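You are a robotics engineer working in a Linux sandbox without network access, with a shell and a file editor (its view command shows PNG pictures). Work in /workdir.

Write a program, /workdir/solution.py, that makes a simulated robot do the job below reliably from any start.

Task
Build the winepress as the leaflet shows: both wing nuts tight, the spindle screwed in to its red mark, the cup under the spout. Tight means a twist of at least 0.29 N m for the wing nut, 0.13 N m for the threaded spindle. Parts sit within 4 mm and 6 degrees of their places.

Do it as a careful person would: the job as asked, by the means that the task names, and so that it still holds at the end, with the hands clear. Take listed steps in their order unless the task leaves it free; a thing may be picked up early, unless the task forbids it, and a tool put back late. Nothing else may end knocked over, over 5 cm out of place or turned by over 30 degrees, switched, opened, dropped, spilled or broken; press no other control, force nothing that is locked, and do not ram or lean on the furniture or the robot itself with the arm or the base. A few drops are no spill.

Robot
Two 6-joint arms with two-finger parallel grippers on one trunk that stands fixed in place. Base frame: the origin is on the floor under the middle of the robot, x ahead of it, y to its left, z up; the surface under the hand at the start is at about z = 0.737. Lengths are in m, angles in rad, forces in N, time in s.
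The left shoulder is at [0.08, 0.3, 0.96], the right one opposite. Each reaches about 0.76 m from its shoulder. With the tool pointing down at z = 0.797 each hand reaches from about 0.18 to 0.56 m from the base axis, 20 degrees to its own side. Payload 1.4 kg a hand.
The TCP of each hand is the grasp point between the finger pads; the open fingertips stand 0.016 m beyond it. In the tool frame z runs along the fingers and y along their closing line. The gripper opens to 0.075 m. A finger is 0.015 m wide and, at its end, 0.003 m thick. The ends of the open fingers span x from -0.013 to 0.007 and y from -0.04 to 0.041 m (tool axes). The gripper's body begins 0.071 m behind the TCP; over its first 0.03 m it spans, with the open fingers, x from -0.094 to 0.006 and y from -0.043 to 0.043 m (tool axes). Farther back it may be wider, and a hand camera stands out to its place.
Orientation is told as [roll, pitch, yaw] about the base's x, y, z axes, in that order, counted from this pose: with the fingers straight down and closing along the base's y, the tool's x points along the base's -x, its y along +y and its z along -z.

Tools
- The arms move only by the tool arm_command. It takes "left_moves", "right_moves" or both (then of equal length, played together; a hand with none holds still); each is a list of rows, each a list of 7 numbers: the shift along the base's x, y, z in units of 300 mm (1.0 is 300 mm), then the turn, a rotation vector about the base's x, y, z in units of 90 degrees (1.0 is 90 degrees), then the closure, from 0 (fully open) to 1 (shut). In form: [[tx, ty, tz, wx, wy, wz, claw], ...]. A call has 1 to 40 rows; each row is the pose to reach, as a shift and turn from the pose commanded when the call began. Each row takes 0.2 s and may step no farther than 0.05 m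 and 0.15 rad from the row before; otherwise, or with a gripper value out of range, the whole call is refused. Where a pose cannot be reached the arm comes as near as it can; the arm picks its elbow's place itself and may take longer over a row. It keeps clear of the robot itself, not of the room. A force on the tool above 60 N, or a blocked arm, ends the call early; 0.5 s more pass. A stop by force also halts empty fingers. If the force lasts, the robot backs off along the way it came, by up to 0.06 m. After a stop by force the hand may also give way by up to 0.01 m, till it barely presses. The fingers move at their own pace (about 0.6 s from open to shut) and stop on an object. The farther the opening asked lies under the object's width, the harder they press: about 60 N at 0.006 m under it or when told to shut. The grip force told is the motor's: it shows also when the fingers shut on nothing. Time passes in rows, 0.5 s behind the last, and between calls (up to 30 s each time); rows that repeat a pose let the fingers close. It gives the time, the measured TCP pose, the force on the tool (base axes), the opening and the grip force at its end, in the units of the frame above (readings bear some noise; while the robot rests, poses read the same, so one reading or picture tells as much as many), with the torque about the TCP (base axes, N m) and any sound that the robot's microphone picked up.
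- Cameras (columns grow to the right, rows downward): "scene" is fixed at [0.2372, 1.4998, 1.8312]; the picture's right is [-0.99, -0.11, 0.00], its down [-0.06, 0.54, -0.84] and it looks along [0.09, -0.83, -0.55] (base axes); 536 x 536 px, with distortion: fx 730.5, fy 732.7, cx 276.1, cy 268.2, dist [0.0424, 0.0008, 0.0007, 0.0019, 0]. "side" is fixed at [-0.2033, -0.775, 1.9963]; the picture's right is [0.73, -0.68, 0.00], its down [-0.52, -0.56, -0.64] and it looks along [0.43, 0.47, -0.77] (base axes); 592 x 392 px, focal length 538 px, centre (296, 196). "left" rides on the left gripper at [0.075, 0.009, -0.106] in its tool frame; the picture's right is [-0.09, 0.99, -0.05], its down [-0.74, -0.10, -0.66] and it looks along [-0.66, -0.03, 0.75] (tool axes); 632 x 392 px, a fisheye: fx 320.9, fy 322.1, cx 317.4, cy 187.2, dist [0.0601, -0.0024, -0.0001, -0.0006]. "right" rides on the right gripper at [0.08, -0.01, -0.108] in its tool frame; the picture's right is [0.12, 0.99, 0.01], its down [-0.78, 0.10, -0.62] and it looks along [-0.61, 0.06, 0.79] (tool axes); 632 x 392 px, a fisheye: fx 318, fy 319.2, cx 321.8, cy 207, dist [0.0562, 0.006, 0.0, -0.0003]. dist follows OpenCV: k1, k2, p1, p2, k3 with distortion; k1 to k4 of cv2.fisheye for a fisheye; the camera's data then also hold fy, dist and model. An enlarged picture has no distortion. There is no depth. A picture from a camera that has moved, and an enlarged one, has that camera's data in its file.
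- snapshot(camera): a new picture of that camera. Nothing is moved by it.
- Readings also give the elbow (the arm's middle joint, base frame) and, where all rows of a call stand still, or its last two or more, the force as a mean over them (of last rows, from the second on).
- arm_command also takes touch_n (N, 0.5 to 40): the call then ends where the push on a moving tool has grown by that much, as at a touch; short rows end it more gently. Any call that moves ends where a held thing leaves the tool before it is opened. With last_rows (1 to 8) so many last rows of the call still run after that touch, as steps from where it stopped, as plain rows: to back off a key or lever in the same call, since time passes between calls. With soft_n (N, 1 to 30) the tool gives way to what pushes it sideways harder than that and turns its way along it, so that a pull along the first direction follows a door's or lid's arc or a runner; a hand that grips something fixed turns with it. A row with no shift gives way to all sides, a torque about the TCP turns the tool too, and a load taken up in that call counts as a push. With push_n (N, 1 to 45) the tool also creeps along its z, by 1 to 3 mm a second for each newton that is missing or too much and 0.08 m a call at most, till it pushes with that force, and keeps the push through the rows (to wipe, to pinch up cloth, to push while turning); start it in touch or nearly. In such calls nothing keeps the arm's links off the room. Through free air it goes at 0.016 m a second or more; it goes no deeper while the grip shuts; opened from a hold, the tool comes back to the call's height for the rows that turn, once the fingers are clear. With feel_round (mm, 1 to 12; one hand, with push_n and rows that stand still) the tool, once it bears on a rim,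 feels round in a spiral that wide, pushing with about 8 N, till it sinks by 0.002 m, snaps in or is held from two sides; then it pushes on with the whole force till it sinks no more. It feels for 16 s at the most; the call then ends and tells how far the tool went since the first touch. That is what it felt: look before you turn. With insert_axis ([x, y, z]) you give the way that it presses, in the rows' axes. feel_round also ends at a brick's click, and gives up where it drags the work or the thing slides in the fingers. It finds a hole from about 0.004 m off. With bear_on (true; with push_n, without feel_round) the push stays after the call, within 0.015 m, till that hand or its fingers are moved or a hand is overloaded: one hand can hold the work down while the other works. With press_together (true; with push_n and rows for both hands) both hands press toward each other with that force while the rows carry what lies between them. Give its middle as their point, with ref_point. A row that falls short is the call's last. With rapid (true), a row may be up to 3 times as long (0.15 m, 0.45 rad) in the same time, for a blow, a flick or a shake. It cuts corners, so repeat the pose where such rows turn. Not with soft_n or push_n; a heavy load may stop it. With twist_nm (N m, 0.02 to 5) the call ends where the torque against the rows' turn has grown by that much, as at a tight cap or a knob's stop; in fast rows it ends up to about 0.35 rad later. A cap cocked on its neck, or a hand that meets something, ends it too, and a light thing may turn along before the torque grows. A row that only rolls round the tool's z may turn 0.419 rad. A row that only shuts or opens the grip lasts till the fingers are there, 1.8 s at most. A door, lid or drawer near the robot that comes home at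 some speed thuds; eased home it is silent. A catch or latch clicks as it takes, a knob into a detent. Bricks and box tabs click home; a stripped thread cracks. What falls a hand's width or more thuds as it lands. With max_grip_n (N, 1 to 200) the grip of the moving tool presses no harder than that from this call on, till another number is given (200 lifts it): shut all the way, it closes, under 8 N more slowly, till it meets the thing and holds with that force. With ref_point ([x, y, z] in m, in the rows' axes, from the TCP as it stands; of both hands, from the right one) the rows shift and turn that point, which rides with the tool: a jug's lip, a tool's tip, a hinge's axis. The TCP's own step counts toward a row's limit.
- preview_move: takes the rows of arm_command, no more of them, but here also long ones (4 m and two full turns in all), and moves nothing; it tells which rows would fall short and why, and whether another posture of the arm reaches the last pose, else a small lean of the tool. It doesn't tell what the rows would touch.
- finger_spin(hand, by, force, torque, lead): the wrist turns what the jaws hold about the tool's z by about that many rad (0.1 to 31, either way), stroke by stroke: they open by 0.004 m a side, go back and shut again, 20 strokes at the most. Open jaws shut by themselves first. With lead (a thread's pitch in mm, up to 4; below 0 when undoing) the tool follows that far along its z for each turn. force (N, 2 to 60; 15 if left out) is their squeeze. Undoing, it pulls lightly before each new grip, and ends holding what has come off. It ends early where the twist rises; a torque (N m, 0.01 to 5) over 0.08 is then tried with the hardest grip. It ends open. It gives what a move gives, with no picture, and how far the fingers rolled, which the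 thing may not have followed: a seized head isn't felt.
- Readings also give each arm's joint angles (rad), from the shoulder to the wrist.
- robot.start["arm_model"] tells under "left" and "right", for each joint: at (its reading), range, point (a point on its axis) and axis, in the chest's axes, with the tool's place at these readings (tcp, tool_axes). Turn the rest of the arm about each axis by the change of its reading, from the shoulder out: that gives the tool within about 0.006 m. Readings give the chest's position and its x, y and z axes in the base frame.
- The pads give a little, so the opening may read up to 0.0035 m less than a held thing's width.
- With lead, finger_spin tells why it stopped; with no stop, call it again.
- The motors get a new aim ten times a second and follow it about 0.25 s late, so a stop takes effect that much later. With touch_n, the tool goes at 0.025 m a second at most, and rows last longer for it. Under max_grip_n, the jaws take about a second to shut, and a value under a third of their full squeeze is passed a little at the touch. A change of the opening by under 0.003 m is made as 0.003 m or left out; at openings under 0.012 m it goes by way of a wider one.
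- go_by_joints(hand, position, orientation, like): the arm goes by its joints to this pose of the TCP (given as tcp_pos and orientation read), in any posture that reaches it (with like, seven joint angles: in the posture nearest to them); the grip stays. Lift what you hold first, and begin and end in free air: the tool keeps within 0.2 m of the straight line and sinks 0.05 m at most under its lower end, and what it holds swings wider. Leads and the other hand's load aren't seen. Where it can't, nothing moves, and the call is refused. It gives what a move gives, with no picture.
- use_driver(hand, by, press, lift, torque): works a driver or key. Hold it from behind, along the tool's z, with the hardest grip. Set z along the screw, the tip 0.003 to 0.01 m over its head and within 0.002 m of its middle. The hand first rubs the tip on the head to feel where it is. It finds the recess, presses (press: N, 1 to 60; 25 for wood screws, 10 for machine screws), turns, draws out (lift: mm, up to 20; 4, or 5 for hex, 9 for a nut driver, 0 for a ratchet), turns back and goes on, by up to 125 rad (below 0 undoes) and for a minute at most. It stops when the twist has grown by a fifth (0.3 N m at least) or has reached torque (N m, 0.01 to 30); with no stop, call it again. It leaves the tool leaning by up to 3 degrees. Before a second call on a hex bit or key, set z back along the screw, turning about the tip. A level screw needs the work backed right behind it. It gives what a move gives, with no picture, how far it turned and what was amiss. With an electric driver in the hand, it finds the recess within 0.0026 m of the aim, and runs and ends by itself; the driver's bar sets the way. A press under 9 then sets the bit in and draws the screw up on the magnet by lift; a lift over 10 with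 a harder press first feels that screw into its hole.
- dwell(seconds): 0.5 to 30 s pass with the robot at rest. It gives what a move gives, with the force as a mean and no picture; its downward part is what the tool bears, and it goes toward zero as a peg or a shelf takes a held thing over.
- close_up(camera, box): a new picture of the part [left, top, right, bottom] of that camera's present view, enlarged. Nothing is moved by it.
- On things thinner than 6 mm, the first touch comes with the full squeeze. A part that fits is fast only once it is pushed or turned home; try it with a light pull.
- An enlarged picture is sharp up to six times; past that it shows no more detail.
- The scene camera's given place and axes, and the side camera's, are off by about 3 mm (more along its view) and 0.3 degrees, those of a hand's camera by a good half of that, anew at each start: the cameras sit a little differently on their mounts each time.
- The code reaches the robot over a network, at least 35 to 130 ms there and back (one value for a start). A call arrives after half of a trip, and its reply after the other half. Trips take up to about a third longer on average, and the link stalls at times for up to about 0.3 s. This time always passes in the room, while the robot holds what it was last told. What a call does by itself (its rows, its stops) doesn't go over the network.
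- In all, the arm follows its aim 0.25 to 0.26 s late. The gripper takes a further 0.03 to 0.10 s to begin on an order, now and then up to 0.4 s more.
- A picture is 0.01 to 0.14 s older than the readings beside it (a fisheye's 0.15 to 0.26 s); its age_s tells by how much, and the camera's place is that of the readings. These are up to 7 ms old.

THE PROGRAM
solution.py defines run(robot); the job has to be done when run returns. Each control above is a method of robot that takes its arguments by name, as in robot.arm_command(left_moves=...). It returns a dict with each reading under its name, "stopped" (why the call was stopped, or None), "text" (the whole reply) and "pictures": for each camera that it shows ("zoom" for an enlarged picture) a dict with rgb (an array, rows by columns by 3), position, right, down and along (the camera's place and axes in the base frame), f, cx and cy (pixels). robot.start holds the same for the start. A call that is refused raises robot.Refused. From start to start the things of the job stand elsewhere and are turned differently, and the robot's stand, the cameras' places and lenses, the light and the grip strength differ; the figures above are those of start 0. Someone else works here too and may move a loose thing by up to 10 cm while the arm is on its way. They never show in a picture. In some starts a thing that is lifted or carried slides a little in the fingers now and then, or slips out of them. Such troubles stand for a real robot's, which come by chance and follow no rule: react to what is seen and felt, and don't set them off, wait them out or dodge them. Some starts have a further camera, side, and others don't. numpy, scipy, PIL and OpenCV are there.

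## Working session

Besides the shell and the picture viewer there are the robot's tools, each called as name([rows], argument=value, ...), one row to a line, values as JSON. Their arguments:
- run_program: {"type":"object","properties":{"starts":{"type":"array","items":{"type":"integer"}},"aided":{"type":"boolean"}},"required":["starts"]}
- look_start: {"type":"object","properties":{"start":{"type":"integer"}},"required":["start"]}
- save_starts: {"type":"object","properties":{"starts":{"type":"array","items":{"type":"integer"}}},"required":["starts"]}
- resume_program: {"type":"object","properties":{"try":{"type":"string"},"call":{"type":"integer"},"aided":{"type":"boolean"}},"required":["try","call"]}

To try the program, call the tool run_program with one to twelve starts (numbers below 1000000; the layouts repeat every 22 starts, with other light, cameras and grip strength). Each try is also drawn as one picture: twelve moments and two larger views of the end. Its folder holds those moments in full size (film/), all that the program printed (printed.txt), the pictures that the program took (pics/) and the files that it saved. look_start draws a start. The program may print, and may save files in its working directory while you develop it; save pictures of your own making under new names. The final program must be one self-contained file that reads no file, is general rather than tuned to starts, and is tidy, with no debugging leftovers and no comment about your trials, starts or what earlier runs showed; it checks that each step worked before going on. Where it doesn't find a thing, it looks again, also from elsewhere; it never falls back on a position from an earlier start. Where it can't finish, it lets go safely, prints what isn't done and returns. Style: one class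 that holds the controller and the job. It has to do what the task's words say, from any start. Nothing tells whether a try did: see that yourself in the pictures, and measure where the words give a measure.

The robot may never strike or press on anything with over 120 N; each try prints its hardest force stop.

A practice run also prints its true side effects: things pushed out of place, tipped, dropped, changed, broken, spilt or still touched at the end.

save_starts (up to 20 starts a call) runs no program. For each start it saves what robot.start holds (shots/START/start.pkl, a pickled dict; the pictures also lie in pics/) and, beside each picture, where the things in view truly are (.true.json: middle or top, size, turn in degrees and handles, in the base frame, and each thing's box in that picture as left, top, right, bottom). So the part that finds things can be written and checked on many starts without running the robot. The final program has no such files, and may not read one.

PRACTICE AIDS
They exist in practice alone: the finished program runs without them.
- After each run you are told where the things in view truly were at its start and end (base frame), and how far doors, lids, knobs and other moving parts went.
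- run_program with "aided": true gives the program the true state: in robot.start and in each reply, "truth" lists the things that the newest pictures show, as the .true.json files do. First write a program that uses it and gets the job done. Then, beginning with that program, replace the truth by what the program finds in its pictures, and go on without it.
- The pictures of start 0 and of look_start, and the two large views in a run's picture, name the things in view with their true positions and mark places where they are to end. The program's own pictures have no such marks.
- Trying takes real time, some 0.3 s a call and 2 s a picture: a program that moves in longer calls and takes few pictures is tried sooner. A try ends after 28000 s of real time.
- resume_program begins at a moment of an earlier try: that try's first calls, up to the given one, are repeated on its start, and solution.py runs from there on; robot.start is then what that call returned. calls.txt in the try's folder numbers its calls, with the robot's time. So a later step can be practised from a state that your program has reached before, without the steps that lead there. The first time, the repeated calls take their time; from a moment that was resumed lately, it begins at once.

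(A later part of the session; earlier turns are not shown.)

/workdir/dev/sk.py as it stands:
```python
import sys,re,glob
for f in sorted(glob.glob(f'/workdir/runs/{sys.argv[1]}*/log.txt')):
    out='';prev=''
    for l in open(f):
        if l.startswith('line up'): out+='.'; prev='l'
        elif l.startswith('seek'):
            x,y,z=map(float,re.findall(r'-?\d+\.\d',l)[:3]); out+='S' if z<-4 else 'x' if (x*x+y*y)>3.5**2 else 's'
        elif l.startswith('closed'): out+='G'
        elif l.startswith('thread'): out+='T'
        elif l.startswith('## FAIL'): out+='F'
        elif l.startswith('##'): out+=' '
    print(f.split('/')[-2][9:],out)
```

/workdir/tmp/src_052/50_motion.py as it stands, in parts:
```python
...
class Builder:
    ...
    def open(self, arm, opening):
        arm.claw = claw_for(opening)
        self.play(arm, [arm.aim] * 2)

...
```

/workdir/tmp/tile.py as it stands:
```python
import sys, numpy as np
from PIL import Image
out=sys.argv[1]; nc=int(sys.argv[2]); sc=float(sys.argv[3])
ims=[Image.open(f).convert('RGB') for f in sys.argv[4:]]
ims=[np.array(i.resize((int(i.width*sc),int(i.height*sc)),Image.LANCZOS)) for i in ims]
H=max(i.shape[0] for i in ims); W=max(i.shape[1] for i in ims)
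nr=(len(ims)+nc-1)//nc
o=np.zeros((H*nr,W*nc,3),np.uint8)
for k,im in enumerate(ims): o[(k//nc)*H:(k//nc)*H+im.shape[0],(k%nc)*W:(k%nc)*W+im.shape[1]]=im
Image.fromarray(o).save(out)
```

run_program(starts=[68,49,57,80,63,67,47,50])

```text
start 68: the program ran to its end; ended at 2329 s after 1744 calls; force stops 0; side effects: none; picture: runs/052_start68/film.png
truly, at the start (base frame, m): slotted foot ring middle [0.725, 0.147, 0.746], turned -56.0 degrees; beech stave middle [0.428, 0.334, 0.782], turned 170.0 degrees; beech stave middle [0.42, 0.288, 0.782], turned 171.0 degrees; beech stave middle [0.412, 0.241, 0.782], turned 170.0 degrees; beech stave middle [0.404, 0.195, 0.782], turned 170.0 degrees; beech stave middle [0.396, 0.148, 0.782], turned 170.0 degrees; beech stave middle [0.49, 0.323, 0.782], turned 170.0 degrees; beech stave middle [0.482, 0.277, 0.782], turned 170.0 degrees; beech stave middle [0.474, 0.231, 0.782], turned 170.0 degrees; beech stave middle [0.466, 0.184, 0.782], turned 170.0 degrees; beech stave middle [0.458, 0.138, 0.782], turned 170.0 degrees; grooved top ring middle [0.727, -0.374, 0.745], turned -147.0 degrees; pressing plate middle [0.631, 0.36, 0.768], turned 77.0 degrees; cross beam middle [0.364, -0.287, 0.749], turned -92.0 degrees; juice cup middle [0.349, -0.032, 0.759], turned -4.0 degrees; wing nut middle [0.392, 0.032, 0.744], turned -119.0 degrees
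truly, at the end (base frame, m): slotted foot ring middle [0.586, -0.077, 0.811], turned -97.0 degrees; beech stave middle [0.574, -0.019, 0.845], turned -168.0 degrees; beech stave middle [0.535, -0.106, 0.845], turned 120.0 degrees; beech stave middle [0.527, -0.07, 0.845], turned 83.0 degrees; beech stave middle [0.637, -0.048, 0.845], turned 120.0 degrees; beech stave middle [0.543, -0.037, 0.845], turned -133.0 degrees; beech stave middle [0.597, -0.134, 0.845], turned -169.0 degrees; beech stave middle [0.61, -0.024, 0.845], turned 156.0 degrees; beech stave middle [0.561, -0.131, 0.845], turned 155.0 degrees; beech stave middle [0.629, -0.117, 0.845], turned 47.0 degrees; beech stave middle [0.644, -0.084, 0.845], turned 84.0 degrees; grooved top ring middle [0.586, -0.078, 0.882], turned -130.0 degrees; pressing plate middle [0.586, -0.079, 0.833], turned 57.0 degrees; cross beam middle [0.586, -0.076, 0.945], turned -97.0 degrees; juice cup middle [0.459, -0.061, 0.771], turned -85.0 degrees; wing nut middle [0.596, 0.019, 0.959], turned 31.0 degrees
last: look over the finished press real 2915

start 49: the program ran to its end; ended at 2412 s after 1722 calls; force stops 0; side effects: none; picture: runs/052_start49/film.png
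truly, at the start (base frame, m): slotted foot ring middle [0.649, 0.254, 0.739], turned 109.0 degrees; beech stave middle [0.438, 0.356, 0.774], turned -166.0 degrees; beech stave middle [0.449, 0.312, 0.774], turned -166.0 degrees; beech stave middle [0.46, 0.268, 0.774], turned -166.0 degrees; beech stave middle [0.471, 0.224, 0.774], turned -166.0 degrees; beech stave middle [0.481, 0.18, 0.774], turned -166.0 degrees; beech stave middle [0.497, 0.371, 0.774], turned -166.0 degrees; beech stave middle [0.508, 0.327, 0.774], turned -166.0 degrees; beech stave middle [0.519, 0.282, 0.774], turned -164.0 degrees; beech stave middle [0.529, 0.238, 0.774], turned -166.0 degrees; beech stave middle [0.54, 0.194, 0.774], turned -166.0 degrees; grooved top ring middle [0.58, -0.244, 0.738], turned 120.0 degrees; pressing plate middle [0.578, 0.479, 0.761], turned -42.0 degrees; cross beam middle [0.613, -0.385, 0.743], turned 18.0 degrees; juice cup middle [0.333, -0.107, 0.752], turned 146.0 degrees; wing nut middle [0.327, 0.06, 0.738], turned -149.0 degrees
truly, at the end (base frame, m): slotted foot ring middle [0.543, 0.004, 0.802], turned 90.0 degrees; beech stave middle [0.487, 0.004, 0.835], turned 90.0 degrees; beech stave middle [0.498, -0.029, 0.835], turned 126.0 degrees; beech stave middle [0.6, 0.004, 0.835], turned -90.0 degrees; beech stave middle [0.498, 0.037, 0.835], turned -126.0 degrees; beech stave middle [0.561, -0.05, 0.835], turned -162.0 degrees; beech stave middle [0.526, -0.05, 0.835], turned 162.0 degrees; beech stave middle [0.589, 0.037, 0.835], turned 126.0 degrees; beech stave middle [0.589, -0.029, 0.835], turned -126.0 degrees; beech stave middle [0.561, 0.058, 0.835], turned 162.0 degrees; beech stave middle [0.526, 0.058, 0.835], turned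 -162.0 degrees; grooved top ring middle [0.543, 0.004, 0.871], turned 141.0 degrees; pressing plate middle [0.543, 0.006, 0.823], turned -89.0 degrees; cross beam middle [0.544, 0.005, 0.931], turned 90.0 degrees; juice cup middle [0.42, 0.004, 0.764], turned 102.0 degrees; wing nut middle [0.543, -0.089, 0.945], turned 173.0 degrees
last: look over the finished press real 2993

start 57: the program ran to its end; ended at 2625 s after 1824 calls; force stops 0; side effects: none; picture: runs/052_start57/film.png
truly, at the start (base frame, m): slotted foot ring middle [0.658, -0.249, 0.75], turned 41.0 degrees; beech stave middle [0.344, 0.292, 0.783], turned -180.0 degrees; beech stave middle [0.344, 0.248, 0.783], turned -180.0 degrees; beech stave middle [0.344, 0.204, 0.783], turned -180.0 degrees; beech stave middle [0.345, 0.161, 0.783], turned -180.0 degrees; beech stave middle [0.345, 0.117, 0.783], turned -180.0 degrees; beech stave middle [0.402, 0.292, 0.783], turned -180.0 degrees; beech stave middle [0.402, 0.248, 0.783], turned -180.0 degrees; beech stave middle [0.403, 0.205, 0.783], turned -180.0 degrees; beech stave middle [0.403, 0.161, 0.783], turned -3.0 degrees; beech stave middle [0.403, 0.117, 0.783], turned -180.0 degrees; grooved top ring middle [0.592, 0.184, 0.749], turned -30.0 degrees; pressing plate middle [0.546, 0.364, 0.77], turned 73.0 degrees; cross beam middle [0.459, -0.326, 0.753], turned -115.0 degrees; juice cup middle [0.3, -0.005, 0.762], turned -94.0 degrees; wing nut middle [0.315, -0.228, 0.748], turned -15.0 degrees
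truly, at the end (base frame, m): slotted foot ring middle [0.509, -0.042, 0.81], turned 87.0 degrees; beech stave middle [0.464, -0.072, 0.841], turned 123.0 degrees; beech stave middle [0.454, -0.04, 0.841], turned 87.0 degrees; beech stave middle [0.495, 0.011, 0.841], turned -165.0 degrees; beech stave middle [0.467, -0.008, 0.841], turned -129.0 degrees; beech stave middle [0.563, -0.045, 0.841], turned 87.0 degrees; beech stave middle [0.555, -0.013, 0.841], turned 123.0 degrees; beech stave middle [0.528, 0.008, 0.841], turned 159.0 degrees; beech stave middle [0.49, -0.093, 0.841], turned 159.0 degrees; beech stave middle [0.523, -0.095, 0.841], turned 15.0 degrees; beech stave middle [0.551, -0.076, 0.841], turned -129.0 degrees; grooved top ring middle [0.509, -0.042, 0.876], turned -67.0 degrees; pressing plate middle [0.509, -0.043, 0.83], turned 1.0 degrees; cross beam middle [0.51, -0.042, 0.934], turned -93.0 degrees; juice cup middle [0.391, -0.037, 0.773], turned -149.0 degrees; wing nut middle [0.513, 0.046, 0.947], turned -14.0 degrees
last: look over the finished press @26 press was not found. @476 stave does not sit in its place. @725 right hand meets something. @761 right hand meets something. real 3249

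start 80: the program ran to its end; ended at 1504 s after 1038 calls; force stops 0; side effects: none; picture: runs/052_start80/film.png
truly, at the start (base frame, m): slotted foot ring middle [0.743, -0.318, 0.749], turned -99.0 degrees; beech stave middle [0.409, 0.316, 0.783], turned -179.0 degrees; beech stave middle [0.41, 0.272, 0.783], turned -179.0 degrees; beech stave middle [0.411, 0.228, 0.783], turned -179.0 degrees; beech stave middle [0.412, 0.185, 0.783], turned 3.0 degrees; beech stave middle [0.413, 0.141, 0.783], turned -179.0 degrees; beech stave middle [0.467, 0.318, 0.783], turned -179.0 degrees; beech stave middle [0.468, 0.274, 0.783], turned -179.0 degrees; beech stave middle [0.469, 0.23, 0.783], turned -179.0 degrees; beech stave middle [0.47, 0.186, 0.783], turned -179.0 degrees; beech stave middle [0.471, 0.142, 0.783], turned -179.0 degrees; grooved top ring middle [0.66, 0.094, 0.748], turned 96.0 degrees; pressing plate middle [0.632, 0.297, 0.769], turned 87.0 degrees; cross beam middle [0.383, -0.402, 0.752], turned -11.0 degrees; juice cup middle [0.429, -0.349, 0.761], turned 64.0 degrees; wing nut middle [0.297, -0.252, 0.747], turned -134.0 degrees
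truly, at the end (base frame, m): slotted foot ring middle [0.541, -0.12, 0.809], turned -96.0 degrees; beech stave middle [0.501, -0.083, 0.841], turned 48.0 degrees; beech stave middle [0.494, -0.148, 0.841], turned 120.0 degrees; beech stave middle [0.589, -0.094, 0.841], turned 119.0 degrees; beech stave middle [0.552, -0.174, 0.841], turned 12.0 degrees; beech stave middle [0.596, -0.127, 0.841], turned 84.0 degrees; beech stave middle [0.53, -0.067, 0.841], turned -168.0 degrees; beech stave middle [0.564, -0.071, 0.841], turned 156.0 degrees; beech stave middle [0.519, -0.17, 0.841], turned 156.0 degrees; beech stave middle [0.418, 0.186, 0.773], turned -86.0 degrees; beech stave middle [0.582, -0.157, 0.841], turned -132.0 degrees; grooved top ring middle [0.66, 0.094, 0.748], turned 96.0 degrees; pressing plate middle [0.632, 0.297, 0.769], turned 87.0 degrees; cross beam middle [0.383, -0.402, 0.752], turned -11.0 degrees; juice cup middle [0.429, -0.349, 0.761], turned 64.0 degrees; wing nut middle [0.297, -0.252, 0.747], turned -134.0 degrees
last: set stave 9 @527 stave does not go into its place. @532 stave slipped out of fingers. @880 no way to take stave to its place @910 stave is not seen from nearby. @943 stave is not where it was. @976 stave is not where it was. @1012 stave is not where it was. @1038 no stave is found. real 2321

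start 63: the program ran to its end; ended at 2365 s after 1778 calls; force stops 0; side effects: none; picture: runs/052_start63/film.png
truly, at the start (base frame, m): slotted foot ring middle [0.673, -0.327, 0.742], turned -17.0 degrees; beech stave middle [0.307, 0.375, 0.775], turned 179.0 degrees; beech stave middle [0.306, 0.332, 0.775], turned 179.0 degrees; beech stave middle [0.305, 0.289, 0.775], turned 179.0 degrees; beech stave middle [0.304, 0.247, 0.775], turned 1.0 degrees; beech stave middle [0.304, 0.204, 0.775], turned 179.0 degrees; beech stave middle [0.364, 0.374, 0.775], turned 2.0 degrees; beech stave middle [0.363, 0.331, 0.775], turned 179.0 degrees; beech stave middle [0.362, 0.289, 0.775], turned 1.0 degrees; beech stave middle [0.361, 0.246, 0.775], turned 179.0 degrees; beech stave middle [0.361, 0.203, 0.775], turned 179.0 degrees; grooved top ring middle [0.59, 0.237, 0.741], turned -28.0 degrees; pressing plate middle [0.503, 0.431, 0.762], turned 112.0 degrees; cross beam middle [0.585, -0.182, 0.745], turned -167.0 degrees; juice cup middle [0.43, -0.348, 0.753], turned -126.0 degrees; wing nut middle [0.496, -0.486, 0.74], turned 150.0 degrees
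truly, at the end (base frame, m): slotted foot ring middle [0.523, -0.021, 0.801], turned 97.0 degrees; beech stave middle [0.545, -0.069, 0.832], turned 25.0 degrees; beech stave middle [0.476, 0.005, 0.832], turned 61.0 degrees; beech stave middle [0.501, 0.027, 0.832], turned 25.0 degrees; beech stave middle [0.47, -0.027, 0.832], turned -83.0 degrees; beech stave middle [0.484, -0.057, 0.832], turned 134.0 degrees; beech stave middle [0.569, -0.047, 0.832], turned -119.0 degrees; beech stave middle [0.562, 0.015, 0.832], turned 133.0 degrees; beech stave middle [0.533, 0.031, 0.832], turned -11.0 degrees; beech stave middle [0.512, -0.073, 0.832], turned 169.0 degrees; beech stave middle [0.576, -0.015, 0.832], turned 97.0 degrees; grooved top ring middle [0.522, -0.022, 0.865], turned -66.0 degrees; pressing plate middle [0.521, -0.022, 0.821], turned 48.0 degrees; cross beam middle [0.523, -0.022, 0.922], turned 97.0 degrees; juice cup middle [0.408, -0.036, 0.765], turned -104.0 degrees; wing nut middle [0.512, 0.065, 0.935], turned 17.0 degrees
last: look over the finished press real 3018

start 67: the program ran to its end; ended at 2584 s after 1873 calls; force stops 1, the hardest at 70 N; side effects: none; picture: runs/052_start67/film.png
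truly, at the start (base frame, m): slotted foot ring middle [0.761, -0.247, 0.752], turned -5.0 degrees; beech stave middle [0.448, 0.393, 0.788], turned 172.0 degrees; beech stave middle [0.441, 0.346, 0.788], turned 172.0 degrees; beech stave middle [0.435, 0.299, 0.788], turned 172.0 degrees; beech stave middle [0.429, 0.253, 0.788], turned 172.0 degrees; beech stave middle [0.422, 0.206, 0.788], turned 172.0 degrees; beech stave middle [0.51, 0.384, 0.788], turned 172.0 degrees; beech stave middle [0.504, 0.338, 0.788], turned -5.0 degrees; beech stave middle [0.497, 0.291, 0.788], turned 172.0 degrees; beech stave middle [0.491, 0.244, 0.788], turned 172.0 degrees; beech stave middle [0.484, 0.197, 0.788], turned -8.0 degrees; grooved top ring middle [0.688, 0.224, 0.751], turned 63.0 degrees; pressing plate middle [0.71, 0.402, 0.774], turned -60.0 degrees; cross beam middle [0.448, -0.161, 0.755], turned 165.0 degrees; juice cup middle [0.381, -0.076, 0.765], turned -20.0 degrees; wing nut middle [0.402, 0.047, 0.75], turned 28.0 degrees
truly, at the end (base frame, m): slotted foot ring middle [0.595, 0.011, 0.817], turned 84.0 degrees; beech stave middle [0.552, 0.05, 0.851], turned 48.0 degrees; beech stave middle [0.545, -0.019, 0.851], turned 120.0 degrees; beech stave middle [0.64, -0.028, 0.851], turned 49.0 degrees; beech stave middle [0.646, 0.041, 0.851], turned 120.0 degrees; beech stave middle [0.537, 0.017, 0.851], turned 85.0 degrees; beech stave middle [0.608, -0.046, 0.851], turned -167.0 degrees; beech stave middle [0.619, 0.065, 0.851], turned -24.0 degrees; beech stave middle [0.654, 0.005, 0.851], turned 84.0 degrees; beech stave middle [0.572, -0.043, 0.851], turned 157.0 degrees; beech stave middle [0.583, 0.068, 0.851], turned 12.0 degrees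; grooved top ring middle [0.594, 0.011, 0.888], turned 44.0 degrees; pressing plate middle [0.595, 0.012, 0.839], turned -83.0 degrees; cross beam middle [0.596, 0.012, 0.951], turned 84.0 degrees; juice cup middle [0.468, 0.021, 0.777], turned 4.0 degrees; wing nut middle [0.585, -0.084, 0.965], turned -13.0 degrees
last: look over the finished press @544 left arm was stopped on its way. @1147 wing nut is not properly between  real 3122

start 47: the program ran to its end; ended at 2694 s after 1888 calls; force stops 0; side effects: none; picture: runs/052_start47/film.png
truly, at the start (base frame, m): slotted foot ring middle [0.616, 0.14, 0.752], turned 35.0 degrees; beech stave middle [0.42, 0.254, 0.787], turned 175.0 degrees; beech stave middle [0.417, 0.209, 0.787], turned 175.0 degrees; beech stave middle [0.413, 0.163, 0.787], turned 175.0 degrees; beech stave middle [0.409, 0.117, 0.787], turned 175.0 degrees; beech stave middle [0.406, 0.072, 0.787], turned 175.0 degrees; beech stave middle [0.481, 0.249, 0.787], turned 175.0 degrees; beech stave middle [0.477, 0.204, 0.787], turned 175.0 degrees; beech stave middle [0.474, 0.158, 0.787], turned 175.0 degrees; beech stave middle [0.47, 0.113, 0.787], turned 175.0 degrees; beech stave middle [0.466, 0.067, 0.787], turned 175.0 degrees; grooved top ring middle [0.755, -0.305, 0.751], turned 64.0 degrees; pressing plate middle [0.546, 0.353, 0.774], turned 78.0 degrees; cross beam middle [0.508, -0.377, 0.755], turned 94.0 degrees; juice cup middle [0.582, -0.275, 0.765], turned -69.0 degrees; wing nut middle [0.384, -0.554, 0.751], turned -117.0 degrees
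truly, at the end (base frame, m): slotted foot ring middle [0.608, -0.104, 0.815], turned 90.0 degrees; beech stave middle [0.551, -0.103, 0.848], turned 90.0 degrees; beech stave middle [0.562, -0.07, 0.848], turned -126.0 degrees; beech stave middle [0.665, -0.104, 0.848], turned 90.0 degrees; beech stave middle [0.654, -0.137, 0.848], turned 55.0 degrees; beech stave middle [0.626, -0.158, 0.848], turned -162.0 degrees; beech stave middle [0.562, -0.137, 0.848], turned 127.0 degrees; beech stave middle [0.59, -0.049, 0.848], turned -162.0 degrees; beech stave middle [0.654, -0.07, 0.848], turned 125.0 degrees; beech stave middle [0.625, -0.05, 0.848], turned 161.0 degrees; beech stave middle [0.59, -0.158, 0.848], turned 162.0 degrees; grooved top ring middle [0.607, -0.104, 0.884], turned 45.0 degrees; pressing plate middle [0.608, -0.104, 0.837], turned 36.0 degrees; cross beam middle [0.608, -0.103, 0.945], turned 90.0 degrees; juice cup middle [0.484, -0.105, 0.777], turned -136.0 degrees; wing nut middle [0.607, -0.198, 0.959], turned 115.0 degrees
last: look over the finished press real 3196

start 50: the program ran to its end; ended at 2497 s after 1812 calls; force stops 0; side effects: none; picture: runs/052_start50/film.png
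truly, at the start (base frame, m): slotted foot ring middle [0.753, -0.347, 0.754], turned 43.0 degrees; beech stave middle [0.412, 0.364, 0.787], turned 173.0 degrees; beech stave middle [0.405, 0.32, 0.787], turned 172.0 degrees; beech stave middle [0.398, 0.276, 0.787], turned 171.0 degrees; beech stave middle [0.392, 0.233, 0.787], turned 173.0 degrees; beech stave middle [0.385, 0.189, 0.787], turned 171.0 degrees; beech stave middle [0.47, 0.355, 0.787], turned 171.0 degrees; beech stave middle [0.463, 0.311, 0.787], turned 171.0 degrees; beech stave middle [0.457, 0.267, 0.787], turned 174.0 degrees; beech stave middle [0.45, 0.224, 0.787], turned 171.0 degrees; beech stave middle [0.443, 0.18, 0.787], turned -6.0 degrees; grooved top ring middle [0.6, 0.183, 0.753], turned 24.0 degrees; pressing plate middle [0.609, 0.421, 0.774], turned -167.0 degrees; cross beam middle [0.553, -0.55, 0.756], turned 115.0 degrees; juice cup middle [0.403, -0.057, 0.765], turned -141.0 degrees; wing nut middle [0.44, -0.272, 0.751], turned 0.0 degrees
truly, at the end (base frame, m): slotted foot ring middle [0.597, -0.069, 0.814], turned 93.0 degrees; beech stave middle [0.616, -0.121, 0.846], turned 20.0 degrees; beech stave middle [0.551, -0.039, 0.846], turned 56.0 degrees; beech stave middle [0.542, -0.072, 0.846], turned 93.0 degrees; beech stave middle [0.643, -0.099, 0.846], turned 57.0 degrees; beech stave middle [0.64, -0.035, 0.846], turned 129.0 degrees; beech stave middle [0.611, -0.017, 0.846], turned 165.0 degrees; beech stave middle [0.582, -0.123, 0.846], turned 164.0 degrees; beech stave middle [0.577, -0.018, 0.846], turned -159.0 degrees; beech stave middle [0.554, -0.104, 0.846], turned 129.0 degrees; beech stave middle [0.652, -0.067, 0.846], turned -87.0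 degrees; grooved top ring middle [0.596, -0.069, 0.881], turned -39.0 degrees; pressing plate middle [0.595, -0.068, 0.835], turned 72.0 degrees; cross beam middle [0.597, -0.069, 0.94], turned 93.0 degrees; juice cup middle [0.477, -0.073, 0.777], turned -155.0 degrees; wing nut middle [0.592, 0.022, 0.953], turned 164.0 degrees
last: look over the finished press @685 beam slipped out of fingers. real 3017
```

```bash
cd /workdir
grep -v "^   leg" runs/052_start80/log.txt | awk '/^## set stave 9/{p=1} p' | grep -v "^  look" | sed 's/top ring.*block [^;]*;//; s/wing nut.*cup [^;]*;//' | cut -c1-170 | head -120
```

```text
## set stave 9 real 1750: call 876 t=1101.5
stave 0.96 0.62 [0.491, 0.305, 0.741]; plan stave -; -;
Trying to set stave 10: no way to take the stave to its place.
## FAIL: call 880 t=1108.8
64 55 50 60 46 50 58 53 62 59 50  stave 0.98 0.64 [0.314, -0.375, 0.749];     leg [-4.21  0.07 -0.42]
Trying to set stave 10: the stave is not seen from nearby.
## FAIL: call 910 t=1191.5
66 62 54 58 53 50 64 54 57 54 50  stave 0.89 0.67 [0.561, -0.108, 0.834];     leg [-0.98  1.04  1.69]
stave 0.81 0.5 [0.56, -0.101, 0.833]; plan stave 1.6 right 0 43 0; -;
Trying to set stave 10: the stave is not where it was.
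## FAIL: call 943 t=1280.5
66 58 54 59 47 50 63 51 55 56 52  stave 0.92 0.93 [0.382, -0.232, 0.749];     leg [-7.67 -0.57 -0.07]
stave 0.9 0.88 [0.38, -0.23, 0.748]; plan stave -; 3.8 right 0 70 0;
Trying to set stave 10: the stave is not where it was.
## FAIL: call 976 t=1373.5
67 60 56 58 51 47 65 54 58 58 53  stave 0.93 0.99 [0.565, -0.119, 0.833];     leg [-2.98 -1.06 -0.78]
stave 0.89 0.72 [0.561, -0.121, 0.833]; plan stave 2.4 right 90 54 0; -;
Trying to set stave 10: the stave is not where it was.
## FAIL: call 1012 t=1461.8
65 59 58 56 49 48 63 57 59 53 51   Trying to set stave 10: no stave is found.
## FAIL: call 1038 t=1503.7
```

```bash
cd /workdir; grep -v "^   leg" runs/052_start80/log.txt | awk '/^## set stave 8/{p=1} /^## set stave 9/{p=0} p' | grep -v "^  look" | sed 's/top ring.*block [^;]*;//; s/wing nut.*cup [^;]*;//' | cut -c1-150 | head -130; python3 dev/sk.py 052 | cut -c1-250
```

```text
## set stave 8 real 1591: call 785 t=985.2
plan stave 1.5 left 0 58 0; -;
closed 8.7 9.8 [0.9 -0.2 0.0|0.2 0.2 -0.1]
in hand [1.5 0.0 -0.5|0.5 -2.0 -0.4]
line up [5.1 2.1 -14.6|-0.1 -1.4 -0.3]
line up [-0.2 1.7 3.2|0.1 -0.3 -0.0]
line up [-2.3 0.1 -1.5|-0.5 0.1 0.3]
line up [-0.0 -0.8 -1.3|0.1 0.0 0.3]
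seek [1.3 -0.4 -3.0|-0.1 -0.4 -0.2] [ 1.8 -0.9  0. ]
seek [-0.6 -0.1 -6.7|0.0 0.1 -0.6] [ 3.2 -2.1 -0.7]
seat [-0.3 0.3 0.1|-0.3 -0.5 -0.0]
seat [-0.6 0.4 0.1|-0.1 0.8 0.0]
plan stave 1.0 right 0 38 0; -;
closed 8.7 9.8 [0.8 -0.5 -0.0|0.0 0.1 -0.3]
in hand [-0.9 -0.3 1.5|-0.2 -0.5 0.8]
line up [-0.3 -1.8 -13.2|0.6 -1.0 -0.6]
line up [0.1 0.3 1.0|-0.1 -0.1 -0.0]
seek [0.9 -0.8 -3.8|0.4 -0.1 -0.1] [-2.6 -1.6  5.2]
seek [0.3 -0.3 -4.8|0.1 0.0 -0.4] [-1.8 -1.3 -0.3]
seat [0.4 0.3 0.2|0.4 -0.2 0.0]
seat [0.2 0.3 0.7|0.7 0.2 -0.0]
47 GG...S....ssS.. G....S G.....sS G..S G..sS G..sssssss.S..sssssS G..S G.....S G..S G..S G..S G..sS. GG..S...S..  G...sS GG....ST GG..sssssss.sssssss..ST GG..ST G...... 
49 GG...S...S. G....x...sS G...sssS G..sSG...sS G....S G...S G..S G....S G..ssS G...sS G..S G..sS.... G..S..S..  G..S G..sssssss..sST G..ST GG...ST G..... 
50 G...S..S. G....S G...ssS G..sssS G..SG...S G..ssS G...sssS G..S G..sS G..ssS G..S G.....S. GG...S....S....  GFG..S G...ST GG....ST GG..sST G.... 
57 FG..S..S. G..S G....ssS G......S G..sS G....SG....S G..sS G....sssS G...sSFG..S G..S G..S. G....S...S...  G..S FFG...sST GG..sST G....ST G..... 
63 G....S...S. G...sS G.....ssSG...S G...S G..SG...S G...SG..ssS G.....sssssss..ssS G...sS G..ssS G.....S G.....S G..S.. G....sS...S.  G..S G...sST GG..sST G...sST G........ 
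67 GG...S..S. G....S G..sssS G..sS G...sS G..sssS G....ssS G....sS G..S G....S G....sssS FG...S. GG.....S.....S...  G...S GG..sST GGFGG...ST G...ssST G..... 
68 G...S...sS.. G...ssS G...S G..S G...ssSG..S G....sssS G...S G......S G...sS G..sS G......sS G...S.. GG..S...S..  G..S GG...ST..ssST GG..ST G...sST G.......... 
80 G...S...S. G..ssS G...ssssSG...ssS G.....sS G..S G....ssssssS......sssS....sssssS.....sssS....sssS.....sssssssFFG.....sssssSG..S G....sS G...S G....sS G....sSG..sS FFFFFF
```

```bash
cd /workdir; grep -v "^   leg" runs/052_start80/log.txt | awk '/^## set stave 4/{p=1} /^## set stave 5/{p=0} p' | sed 's/top ring.*block [^;]*;//; s/wing nut.*cup [^;]*;//' | grep -v "^line up" | cut -c1-400 | awk 'NR<26 || NR>92' | head -80; grep "^## " runs/052_start80/log.txt | head -14 | cut -c1-60
```

```text
## set stave 4 real 594: call 287 t=399.1
plan stave 2.8 left 0 70 0; -;
  look291 l[0.3 0.3 -0.3|0.2 0.2 0.2] stav[0.0 -0.1 -0.4|0.1 0.2 -0.3] rack[-0.1 -0.6 -0.1|0.1 -0.4 0.3] 66/59
  look293 l[0.3 -0.1 0.1|-0.0 0.1 0.0] stav[0.0 0.0 -0.2|-0.0 0.0 -0.3] rack[0.7 -0.3 -0.0|-0.1 -0.2 -0.1] 66/56
closed 8.7 9.8 [0.1 0.6 -1.4|0.0 0.0 -0.3]
  look297 l[0.0 0.0 0.0|0.0 0.0 0.0] stav[-0.3 -0.3 0.1|0.4 -0.0 -0.1] 71/71
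in hand [-0.0 -0.0 -0.8|0.4 -0.1 0.2]
  look303 l[1.0 -0.9 -0.3|0.1 0.0 0.0] stav[-0.3 -0.7 0.0|-0.1 -0.2 -3.0] foot[-0.6 0.0 -0.0|-0.0 0.0 0.1] 67/60
  look307 l[-0.2 1.3 0.6|-0.1 0.0 -0.1] stav[0.5 0.1 0.0|0.2 -0.2 0.2] foot[-0.2 -0.0 -0.0|0.0 0.0 0.1] 61/59
  look310 l[0.1 1.3 0.3|-0.2 -0.0 0.0] stav[-0.1 -0.0 -0.2|-0.1 -0.0 -0.1] foot[0.0 -0.1 0.0|0.0 -0.0 0.0] 58/58
  look316 l[0.2 -0.6 -0.0|0.2 0.0 0.0] stav[0.1 -0.0 0.2|-0.0 -0.2 -0.1] foot[-0.1 -0.1 0.0|0.0 -0.0 0.0] 61/60
seek [2.0 -0.0 -2.5|-0.2 -0.6 -0.0] [-1.9  1.   2.8]
  look320 l[0.7 0.5 0.1|-0.2 0.0 -0.1] stav[0.3 -0.1 0.2|-0.1 0.4 -0.1] 62/58
seek [1.5 -0.6 -2.1|-0.1 -0.3 -0.2] [ 0.  -0.5 -0.5]
seek [2.0 1.7 -1.6|-0.1 -0.7 0.6] [ 1.4 -1.2 -0.4]
  look324 l[-0.6 0.4 0.0|-0.1 -0.1 -0.0] stav[-0.2 0.6 0.1|0.5 -0.0 0.4] 60/59
seek [1.7 -0.2 -2.1|0.4 -1.1 0.4] [-1.7  2.7  2.3]
seek [-0.3 -0.8 -1.9|0.9 -0.8 -0.2] [ 2.2 -0.6 -0.1]
  look328 l[0.9 -2.5 -0.4|0.4 0.1 0.3] stav[-0.5 -0.3 0.0|-0.5 0.3 -0.3] 64/60
seek [0.1 -0.9 -2.4|0.8 -0.9 -0.1] [ 1.6 -0.8  2.2]
  look331 l[-0.2 2.1 0.4|-0.5 -0.1 -0.1] stav[-0.1 -0.4 -0.2|-0.3 0.3 -0.3] 63/61
seek [-0.4 -0.7 -5.0|-0.2 -0.1 -0.5] [ 0.4  0.  -1.4]
  look334 l[-1.7 -0.1 -0.2|-0.1 -0.3 -0.1] stav[-4.6 -0.2 -0.1|-0.3 3.4 0.1] 65/59
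seat [1.2 -0.8 7.9|0.6 1.8 -0.0]
  look337 l[4.3 0.3 -0.0|-0.0 0.6 0.2] stav[1.6 -0.1 3.6|0.1 -0.5 -0.1] foot[0.2 0.2 0.0|-0.0 -0.1 -0.4] 58/54
seek [0.5 -2.4 -2.4|-1.3 -0.9 0.0] [ 0.7 -0.5  0.5]
Trying to set stave 5: the stave does not go into its place.
## FAIL: call 527 t=645.0
  look531 l[-0.3 -0.5 0.6|0.3 -0.1 0.1] stav[-1.8 1.3 -0.3|0.2 1.0 0.6] 56/48
  [532 stopped in row 4 (left hand): the held thing left the tool; =m]
Trying to set stave 5: the stave slipped out of the fingers.
## FAIL: call 532 t=657.3
60 60 56 61 67 54  stave 0.86 0.82 [0.465, 0.273, 0.779];  plan stave 1.0 left 0 58 0; -;
  look562 l[-1.2 0.4 -0.1|-0.1 -0.1 0.2] stav[0.1 -0.0 0.3|0.1 1.1 0.0] rack[1.7 -1.2 -0.1|-0.1 -0.2 0.3] 58/56
  look564 l[1.2 -1.4 0.0|0.0 -0.0 -0.0] stav[0.0 0.1 -0.1|-0.2 -0.1 -1.5] rack[-0.3 -0.6 -0.2|0.1 0.1 0.1] 64/53 68/53 68/53
closed 9.0 9.8 [0.7 -0.3 -0.2|-0.1 0.1 0.1]
  look568 l[0.0 0.0 0.0|0.0 0.0 0.0] stav[1.1 0.2 -1.2|0.0 -1.3 -0.2] 65/65
in hand [1.7 -0.2 0.2|0.1 -1.4 0.3]
  look572 l[0.5 -0.2 -0.7|0.1 0.0 0.3] stav[-1.6 0.1 0.5|-0.1 0.8 0.3] foot[0.1 -0.0 0.0|-0.0 0.0 -0.3] 62/57
  look578 l[1.8 1.6 0.1|-0.2 0.3 0.1] stav[0.3 -0.1 -0.1|-0.1 -0.3 0.1] foot[0.0 -0.0 0.0|-0.0 0.0 -0.0] 58/57
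  look584 l[-0.6 -0.1 0.1|-0.0 -0.1 -0.0] stav[-0.3 0.0 -0.1|-0.0 0.2 0.0] foot[0.1 -0.0 -0.0|-0.0 0.0 -0.1] 60/57
  look587 l[0.9 1.2 -0.2|-0.1 0.1 -0.0] stav[-0.1 0.0 0.0|0.0 -0.1 -0.1] foot[-0.1 0.1 0.0|-0.0 0.0 -0.1] 58/57
  look593 l[-0.2 0.5 -0.2|-0.0 -0.0 0.1] stav[-0.1 -0.0 0.0|0.0 0.1 -0.0] foot[0.1 -0.0 0.0|-0.0 0.0 0.0] 60/57
seek [1.1 -1.2 -2.6|0.0 -0.2 -0.2] [0.2 1.1 2. ]
  look597 l[-0.0 0.5 -0.3|0.1 0.0 0.1] stav[0.2 -0.1 -0.2|-0.1 -0.1 -0.0] 55/56
seek [1.1 -0.2 -1.7|-0.3 -0.5 -0.5] [1.1 0.4 3.8]
seek [0.1 2.5 -3.1|-0.2 -0.7 0.6] [-0.2  1.6  1.6]
  look601 l[-0.1 0.6 -0.1|-0.0 -0.0 -0.1] stav[-0.4 0.1 -0.3|0.1 0.2 -0.1] 56/56
seek [0.5 0.3 -2.9|-0.1 -0.6 -0.3] [0.2 0.6 3.8]
seek [0.6 -0.1 -2.9|0.2 -0.6 -0.1] [-0.2  0.3  4.4]
  look605 l[0.2 -1.6 0.6|0.1 0.0 -0.0] stav[-0.0 0.0 -0.1|0.1 0.6 0.0] 51/55
seek [-0.6 0.5 -10.3|0.4 0.3 0.7] [ 2.3 -2.4  0.4]
  look608 l[-0.8 0.0 -0.3|-0.0 -0.1 0.2] stav[-0.7 0.1 0.1|0.0 0.1 -0.1] 52/56
seat [0.2 -0.2 -0.1|0.2 -0.2 0.0]
  look613 l[1.6 -1.4 1.0|0.3 0.1 0.1] stav[-0.6 1.0 0.2|0.0 0.8 0.3] 56/57
seat [0.3 -0.1 0.2|0.2 0.5 -0.0]
plan stave 2.2 left 0 80 0; -;
  look618 l[-1.3 -0.1 -0.4|0.0 -0.1 0.2] stav[0.0 0.1 -0.0|0.3 -0.0 0.3] 68/58
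  look620 l[0.5 1.7 -1.0|-0.2 0.1 -0.0] stav[0.2 -0.2 -0.5|0.3 0.9 -0.3] 64/58
closed 8.7 9.8 [0.7 -0.2 -0.1|-0.1 0.1 -0.0]
  look630 l[1.1 0.5 0.0|0.0 0.1 0.2] 48/53
  look631 l[0.0 0.0 0.0|0.0 0.0 0.0] stav[-1.0 0.6 1.0|-0.3 2.4 -0.4] 63/63
in hand [-1.5 0.1 1.0|0.5 2.4 -0.1]
  look637 l[-1.5 -1.5 -0.1|0.3 -0.2 -0.2] stav[2.1 0.1 -0.2|-0.0 -3.2 0.1] foot[-0.6 1.2 -0.0|0.0 0.0 -0.0] 62/63
  look643 l[0.7 -0.1 -0.0|0.1 0.0 0.1] stav[0.1 0.0 0.0|0.0 -0.1 0.0] foot[-0.2 -0.1 0.0|0.0 -0.0 -0.1] 63/64
seek [-0.1 -0.2 -6.4|-0.1 0.2 0.1] [-1.2  0.2  0. ]
  look647 l[-1.2 0.3 -0.1|-0.0 -0.1 -0.1] stav[-0.3 0.0 -0.1|-0.0 -0.0 0.1] 63/62
seat [0.9 -0.6 -0.2|-0.3 -0.4 -0.0]
  look652 l[0.7 2.1 0.2|-0.5 0.0 -0.1] stav[-0.0 1.3 0.0|0.1 0.5 -2.8] 65/61
seat [0.9 -1.3 0.0|-0.3 0.0 0.0]
## set the foot ring real 208: call 75 t=120.4
## set stave 1 real 285: call 114 t=173.9
## set stave 2 real 454: call 205 t=287.3
## set stave 3 real 537: call 256 t=352.0
## set stave 4 real 594: call 287 t=399.1
## FAIL: call 527 t=645.0
## FAIL: call 532 t=657.3
## set stave 5 real 1384: call 652 t=836.1
## set stave 6 real 1466: call 703 t=894.4
## set stave 7 real 1523: call 739 t=937.5
## set stave 8 real 1591: call 785 t=985.2
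## set stave 9 real 1750: call 876 t=1101.5
## FAIL: call 880 t=1108.8
## FAIL: call 910 t=1191.5
```

```bash
cd /workdir; grep -v "^   leg" runs/052_start80/log.txt | awk '/^## set stave 4/{p=1} /^## FAIL/{p=0} p' | grep -B1 "^seat" | grep -v "^--" | cut -c1-130; cd runs/052_start80; ls rec | grep -E "^p(87|88|53)" | tr '\n' ' '; cd ../..; python3 tmp/tile.py tmp/a.jpg 2 1 runs/052_start80/look531.jpg runs/052_start80/rec/p878.png runs/052_start80/rec/p880.png runs/052_start80/rec/p562.png runs/052_start80/rec/p333.png runs/052_start80/rec/p334.png; python3 -c "
from PIL import Image
print(Image.open('tmp/a.jpg').size)"
```

```text
  look334 l[-1.7 -0.1 -0.2|-0.1 -0.3 -0.1] stav[-4.6 -0.2 -0.1|-0.3 3.4 0.1] 65/59
seat [1.2 -0.8 7.9|0.6 1.8 -0.0]
  look378 l[-1.3 -0.9 -0.5|0.1 -0.1 0.0] stav[-5.0 -0.0 -0.1|-0.1 3.6 0.1] 63/60
seat [1.3 -0.4 5.9|0.0 1.7 -0.0]
  look416 l[-2.1 -0.1 -0.1|-0.0 -0.3 -0.1] stav[-5.1 -0.4 -0.2|-0.4 4.2 -0.1] 63/64
seat [0.1 -0.8 7.0|0.2 2.6 -0.0]
  look454 l[-1.3 -1.1 -0.3|0.2 -0.2 0.0] stav[-5.3 -0.2 -0.3|-0.2 4.4 -0.0] 63/64
seat [0.2 -0.9 5.9|0.1 2.5 -0.0]
  look485 l[-1.4 -1.0 -0.3|0.2 -0.1 -0.1] stav[-5.8 -0.1 -0.6|-0.2 4.2 -0.1] 64/63
seat [0.7 -1.1 7.8|0.2 2.1 -0.0]
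p531.png p538.png p870.png p871.png p875.png p876.png p878.png p880.png p886.png p888.png (1264, 1896)
```

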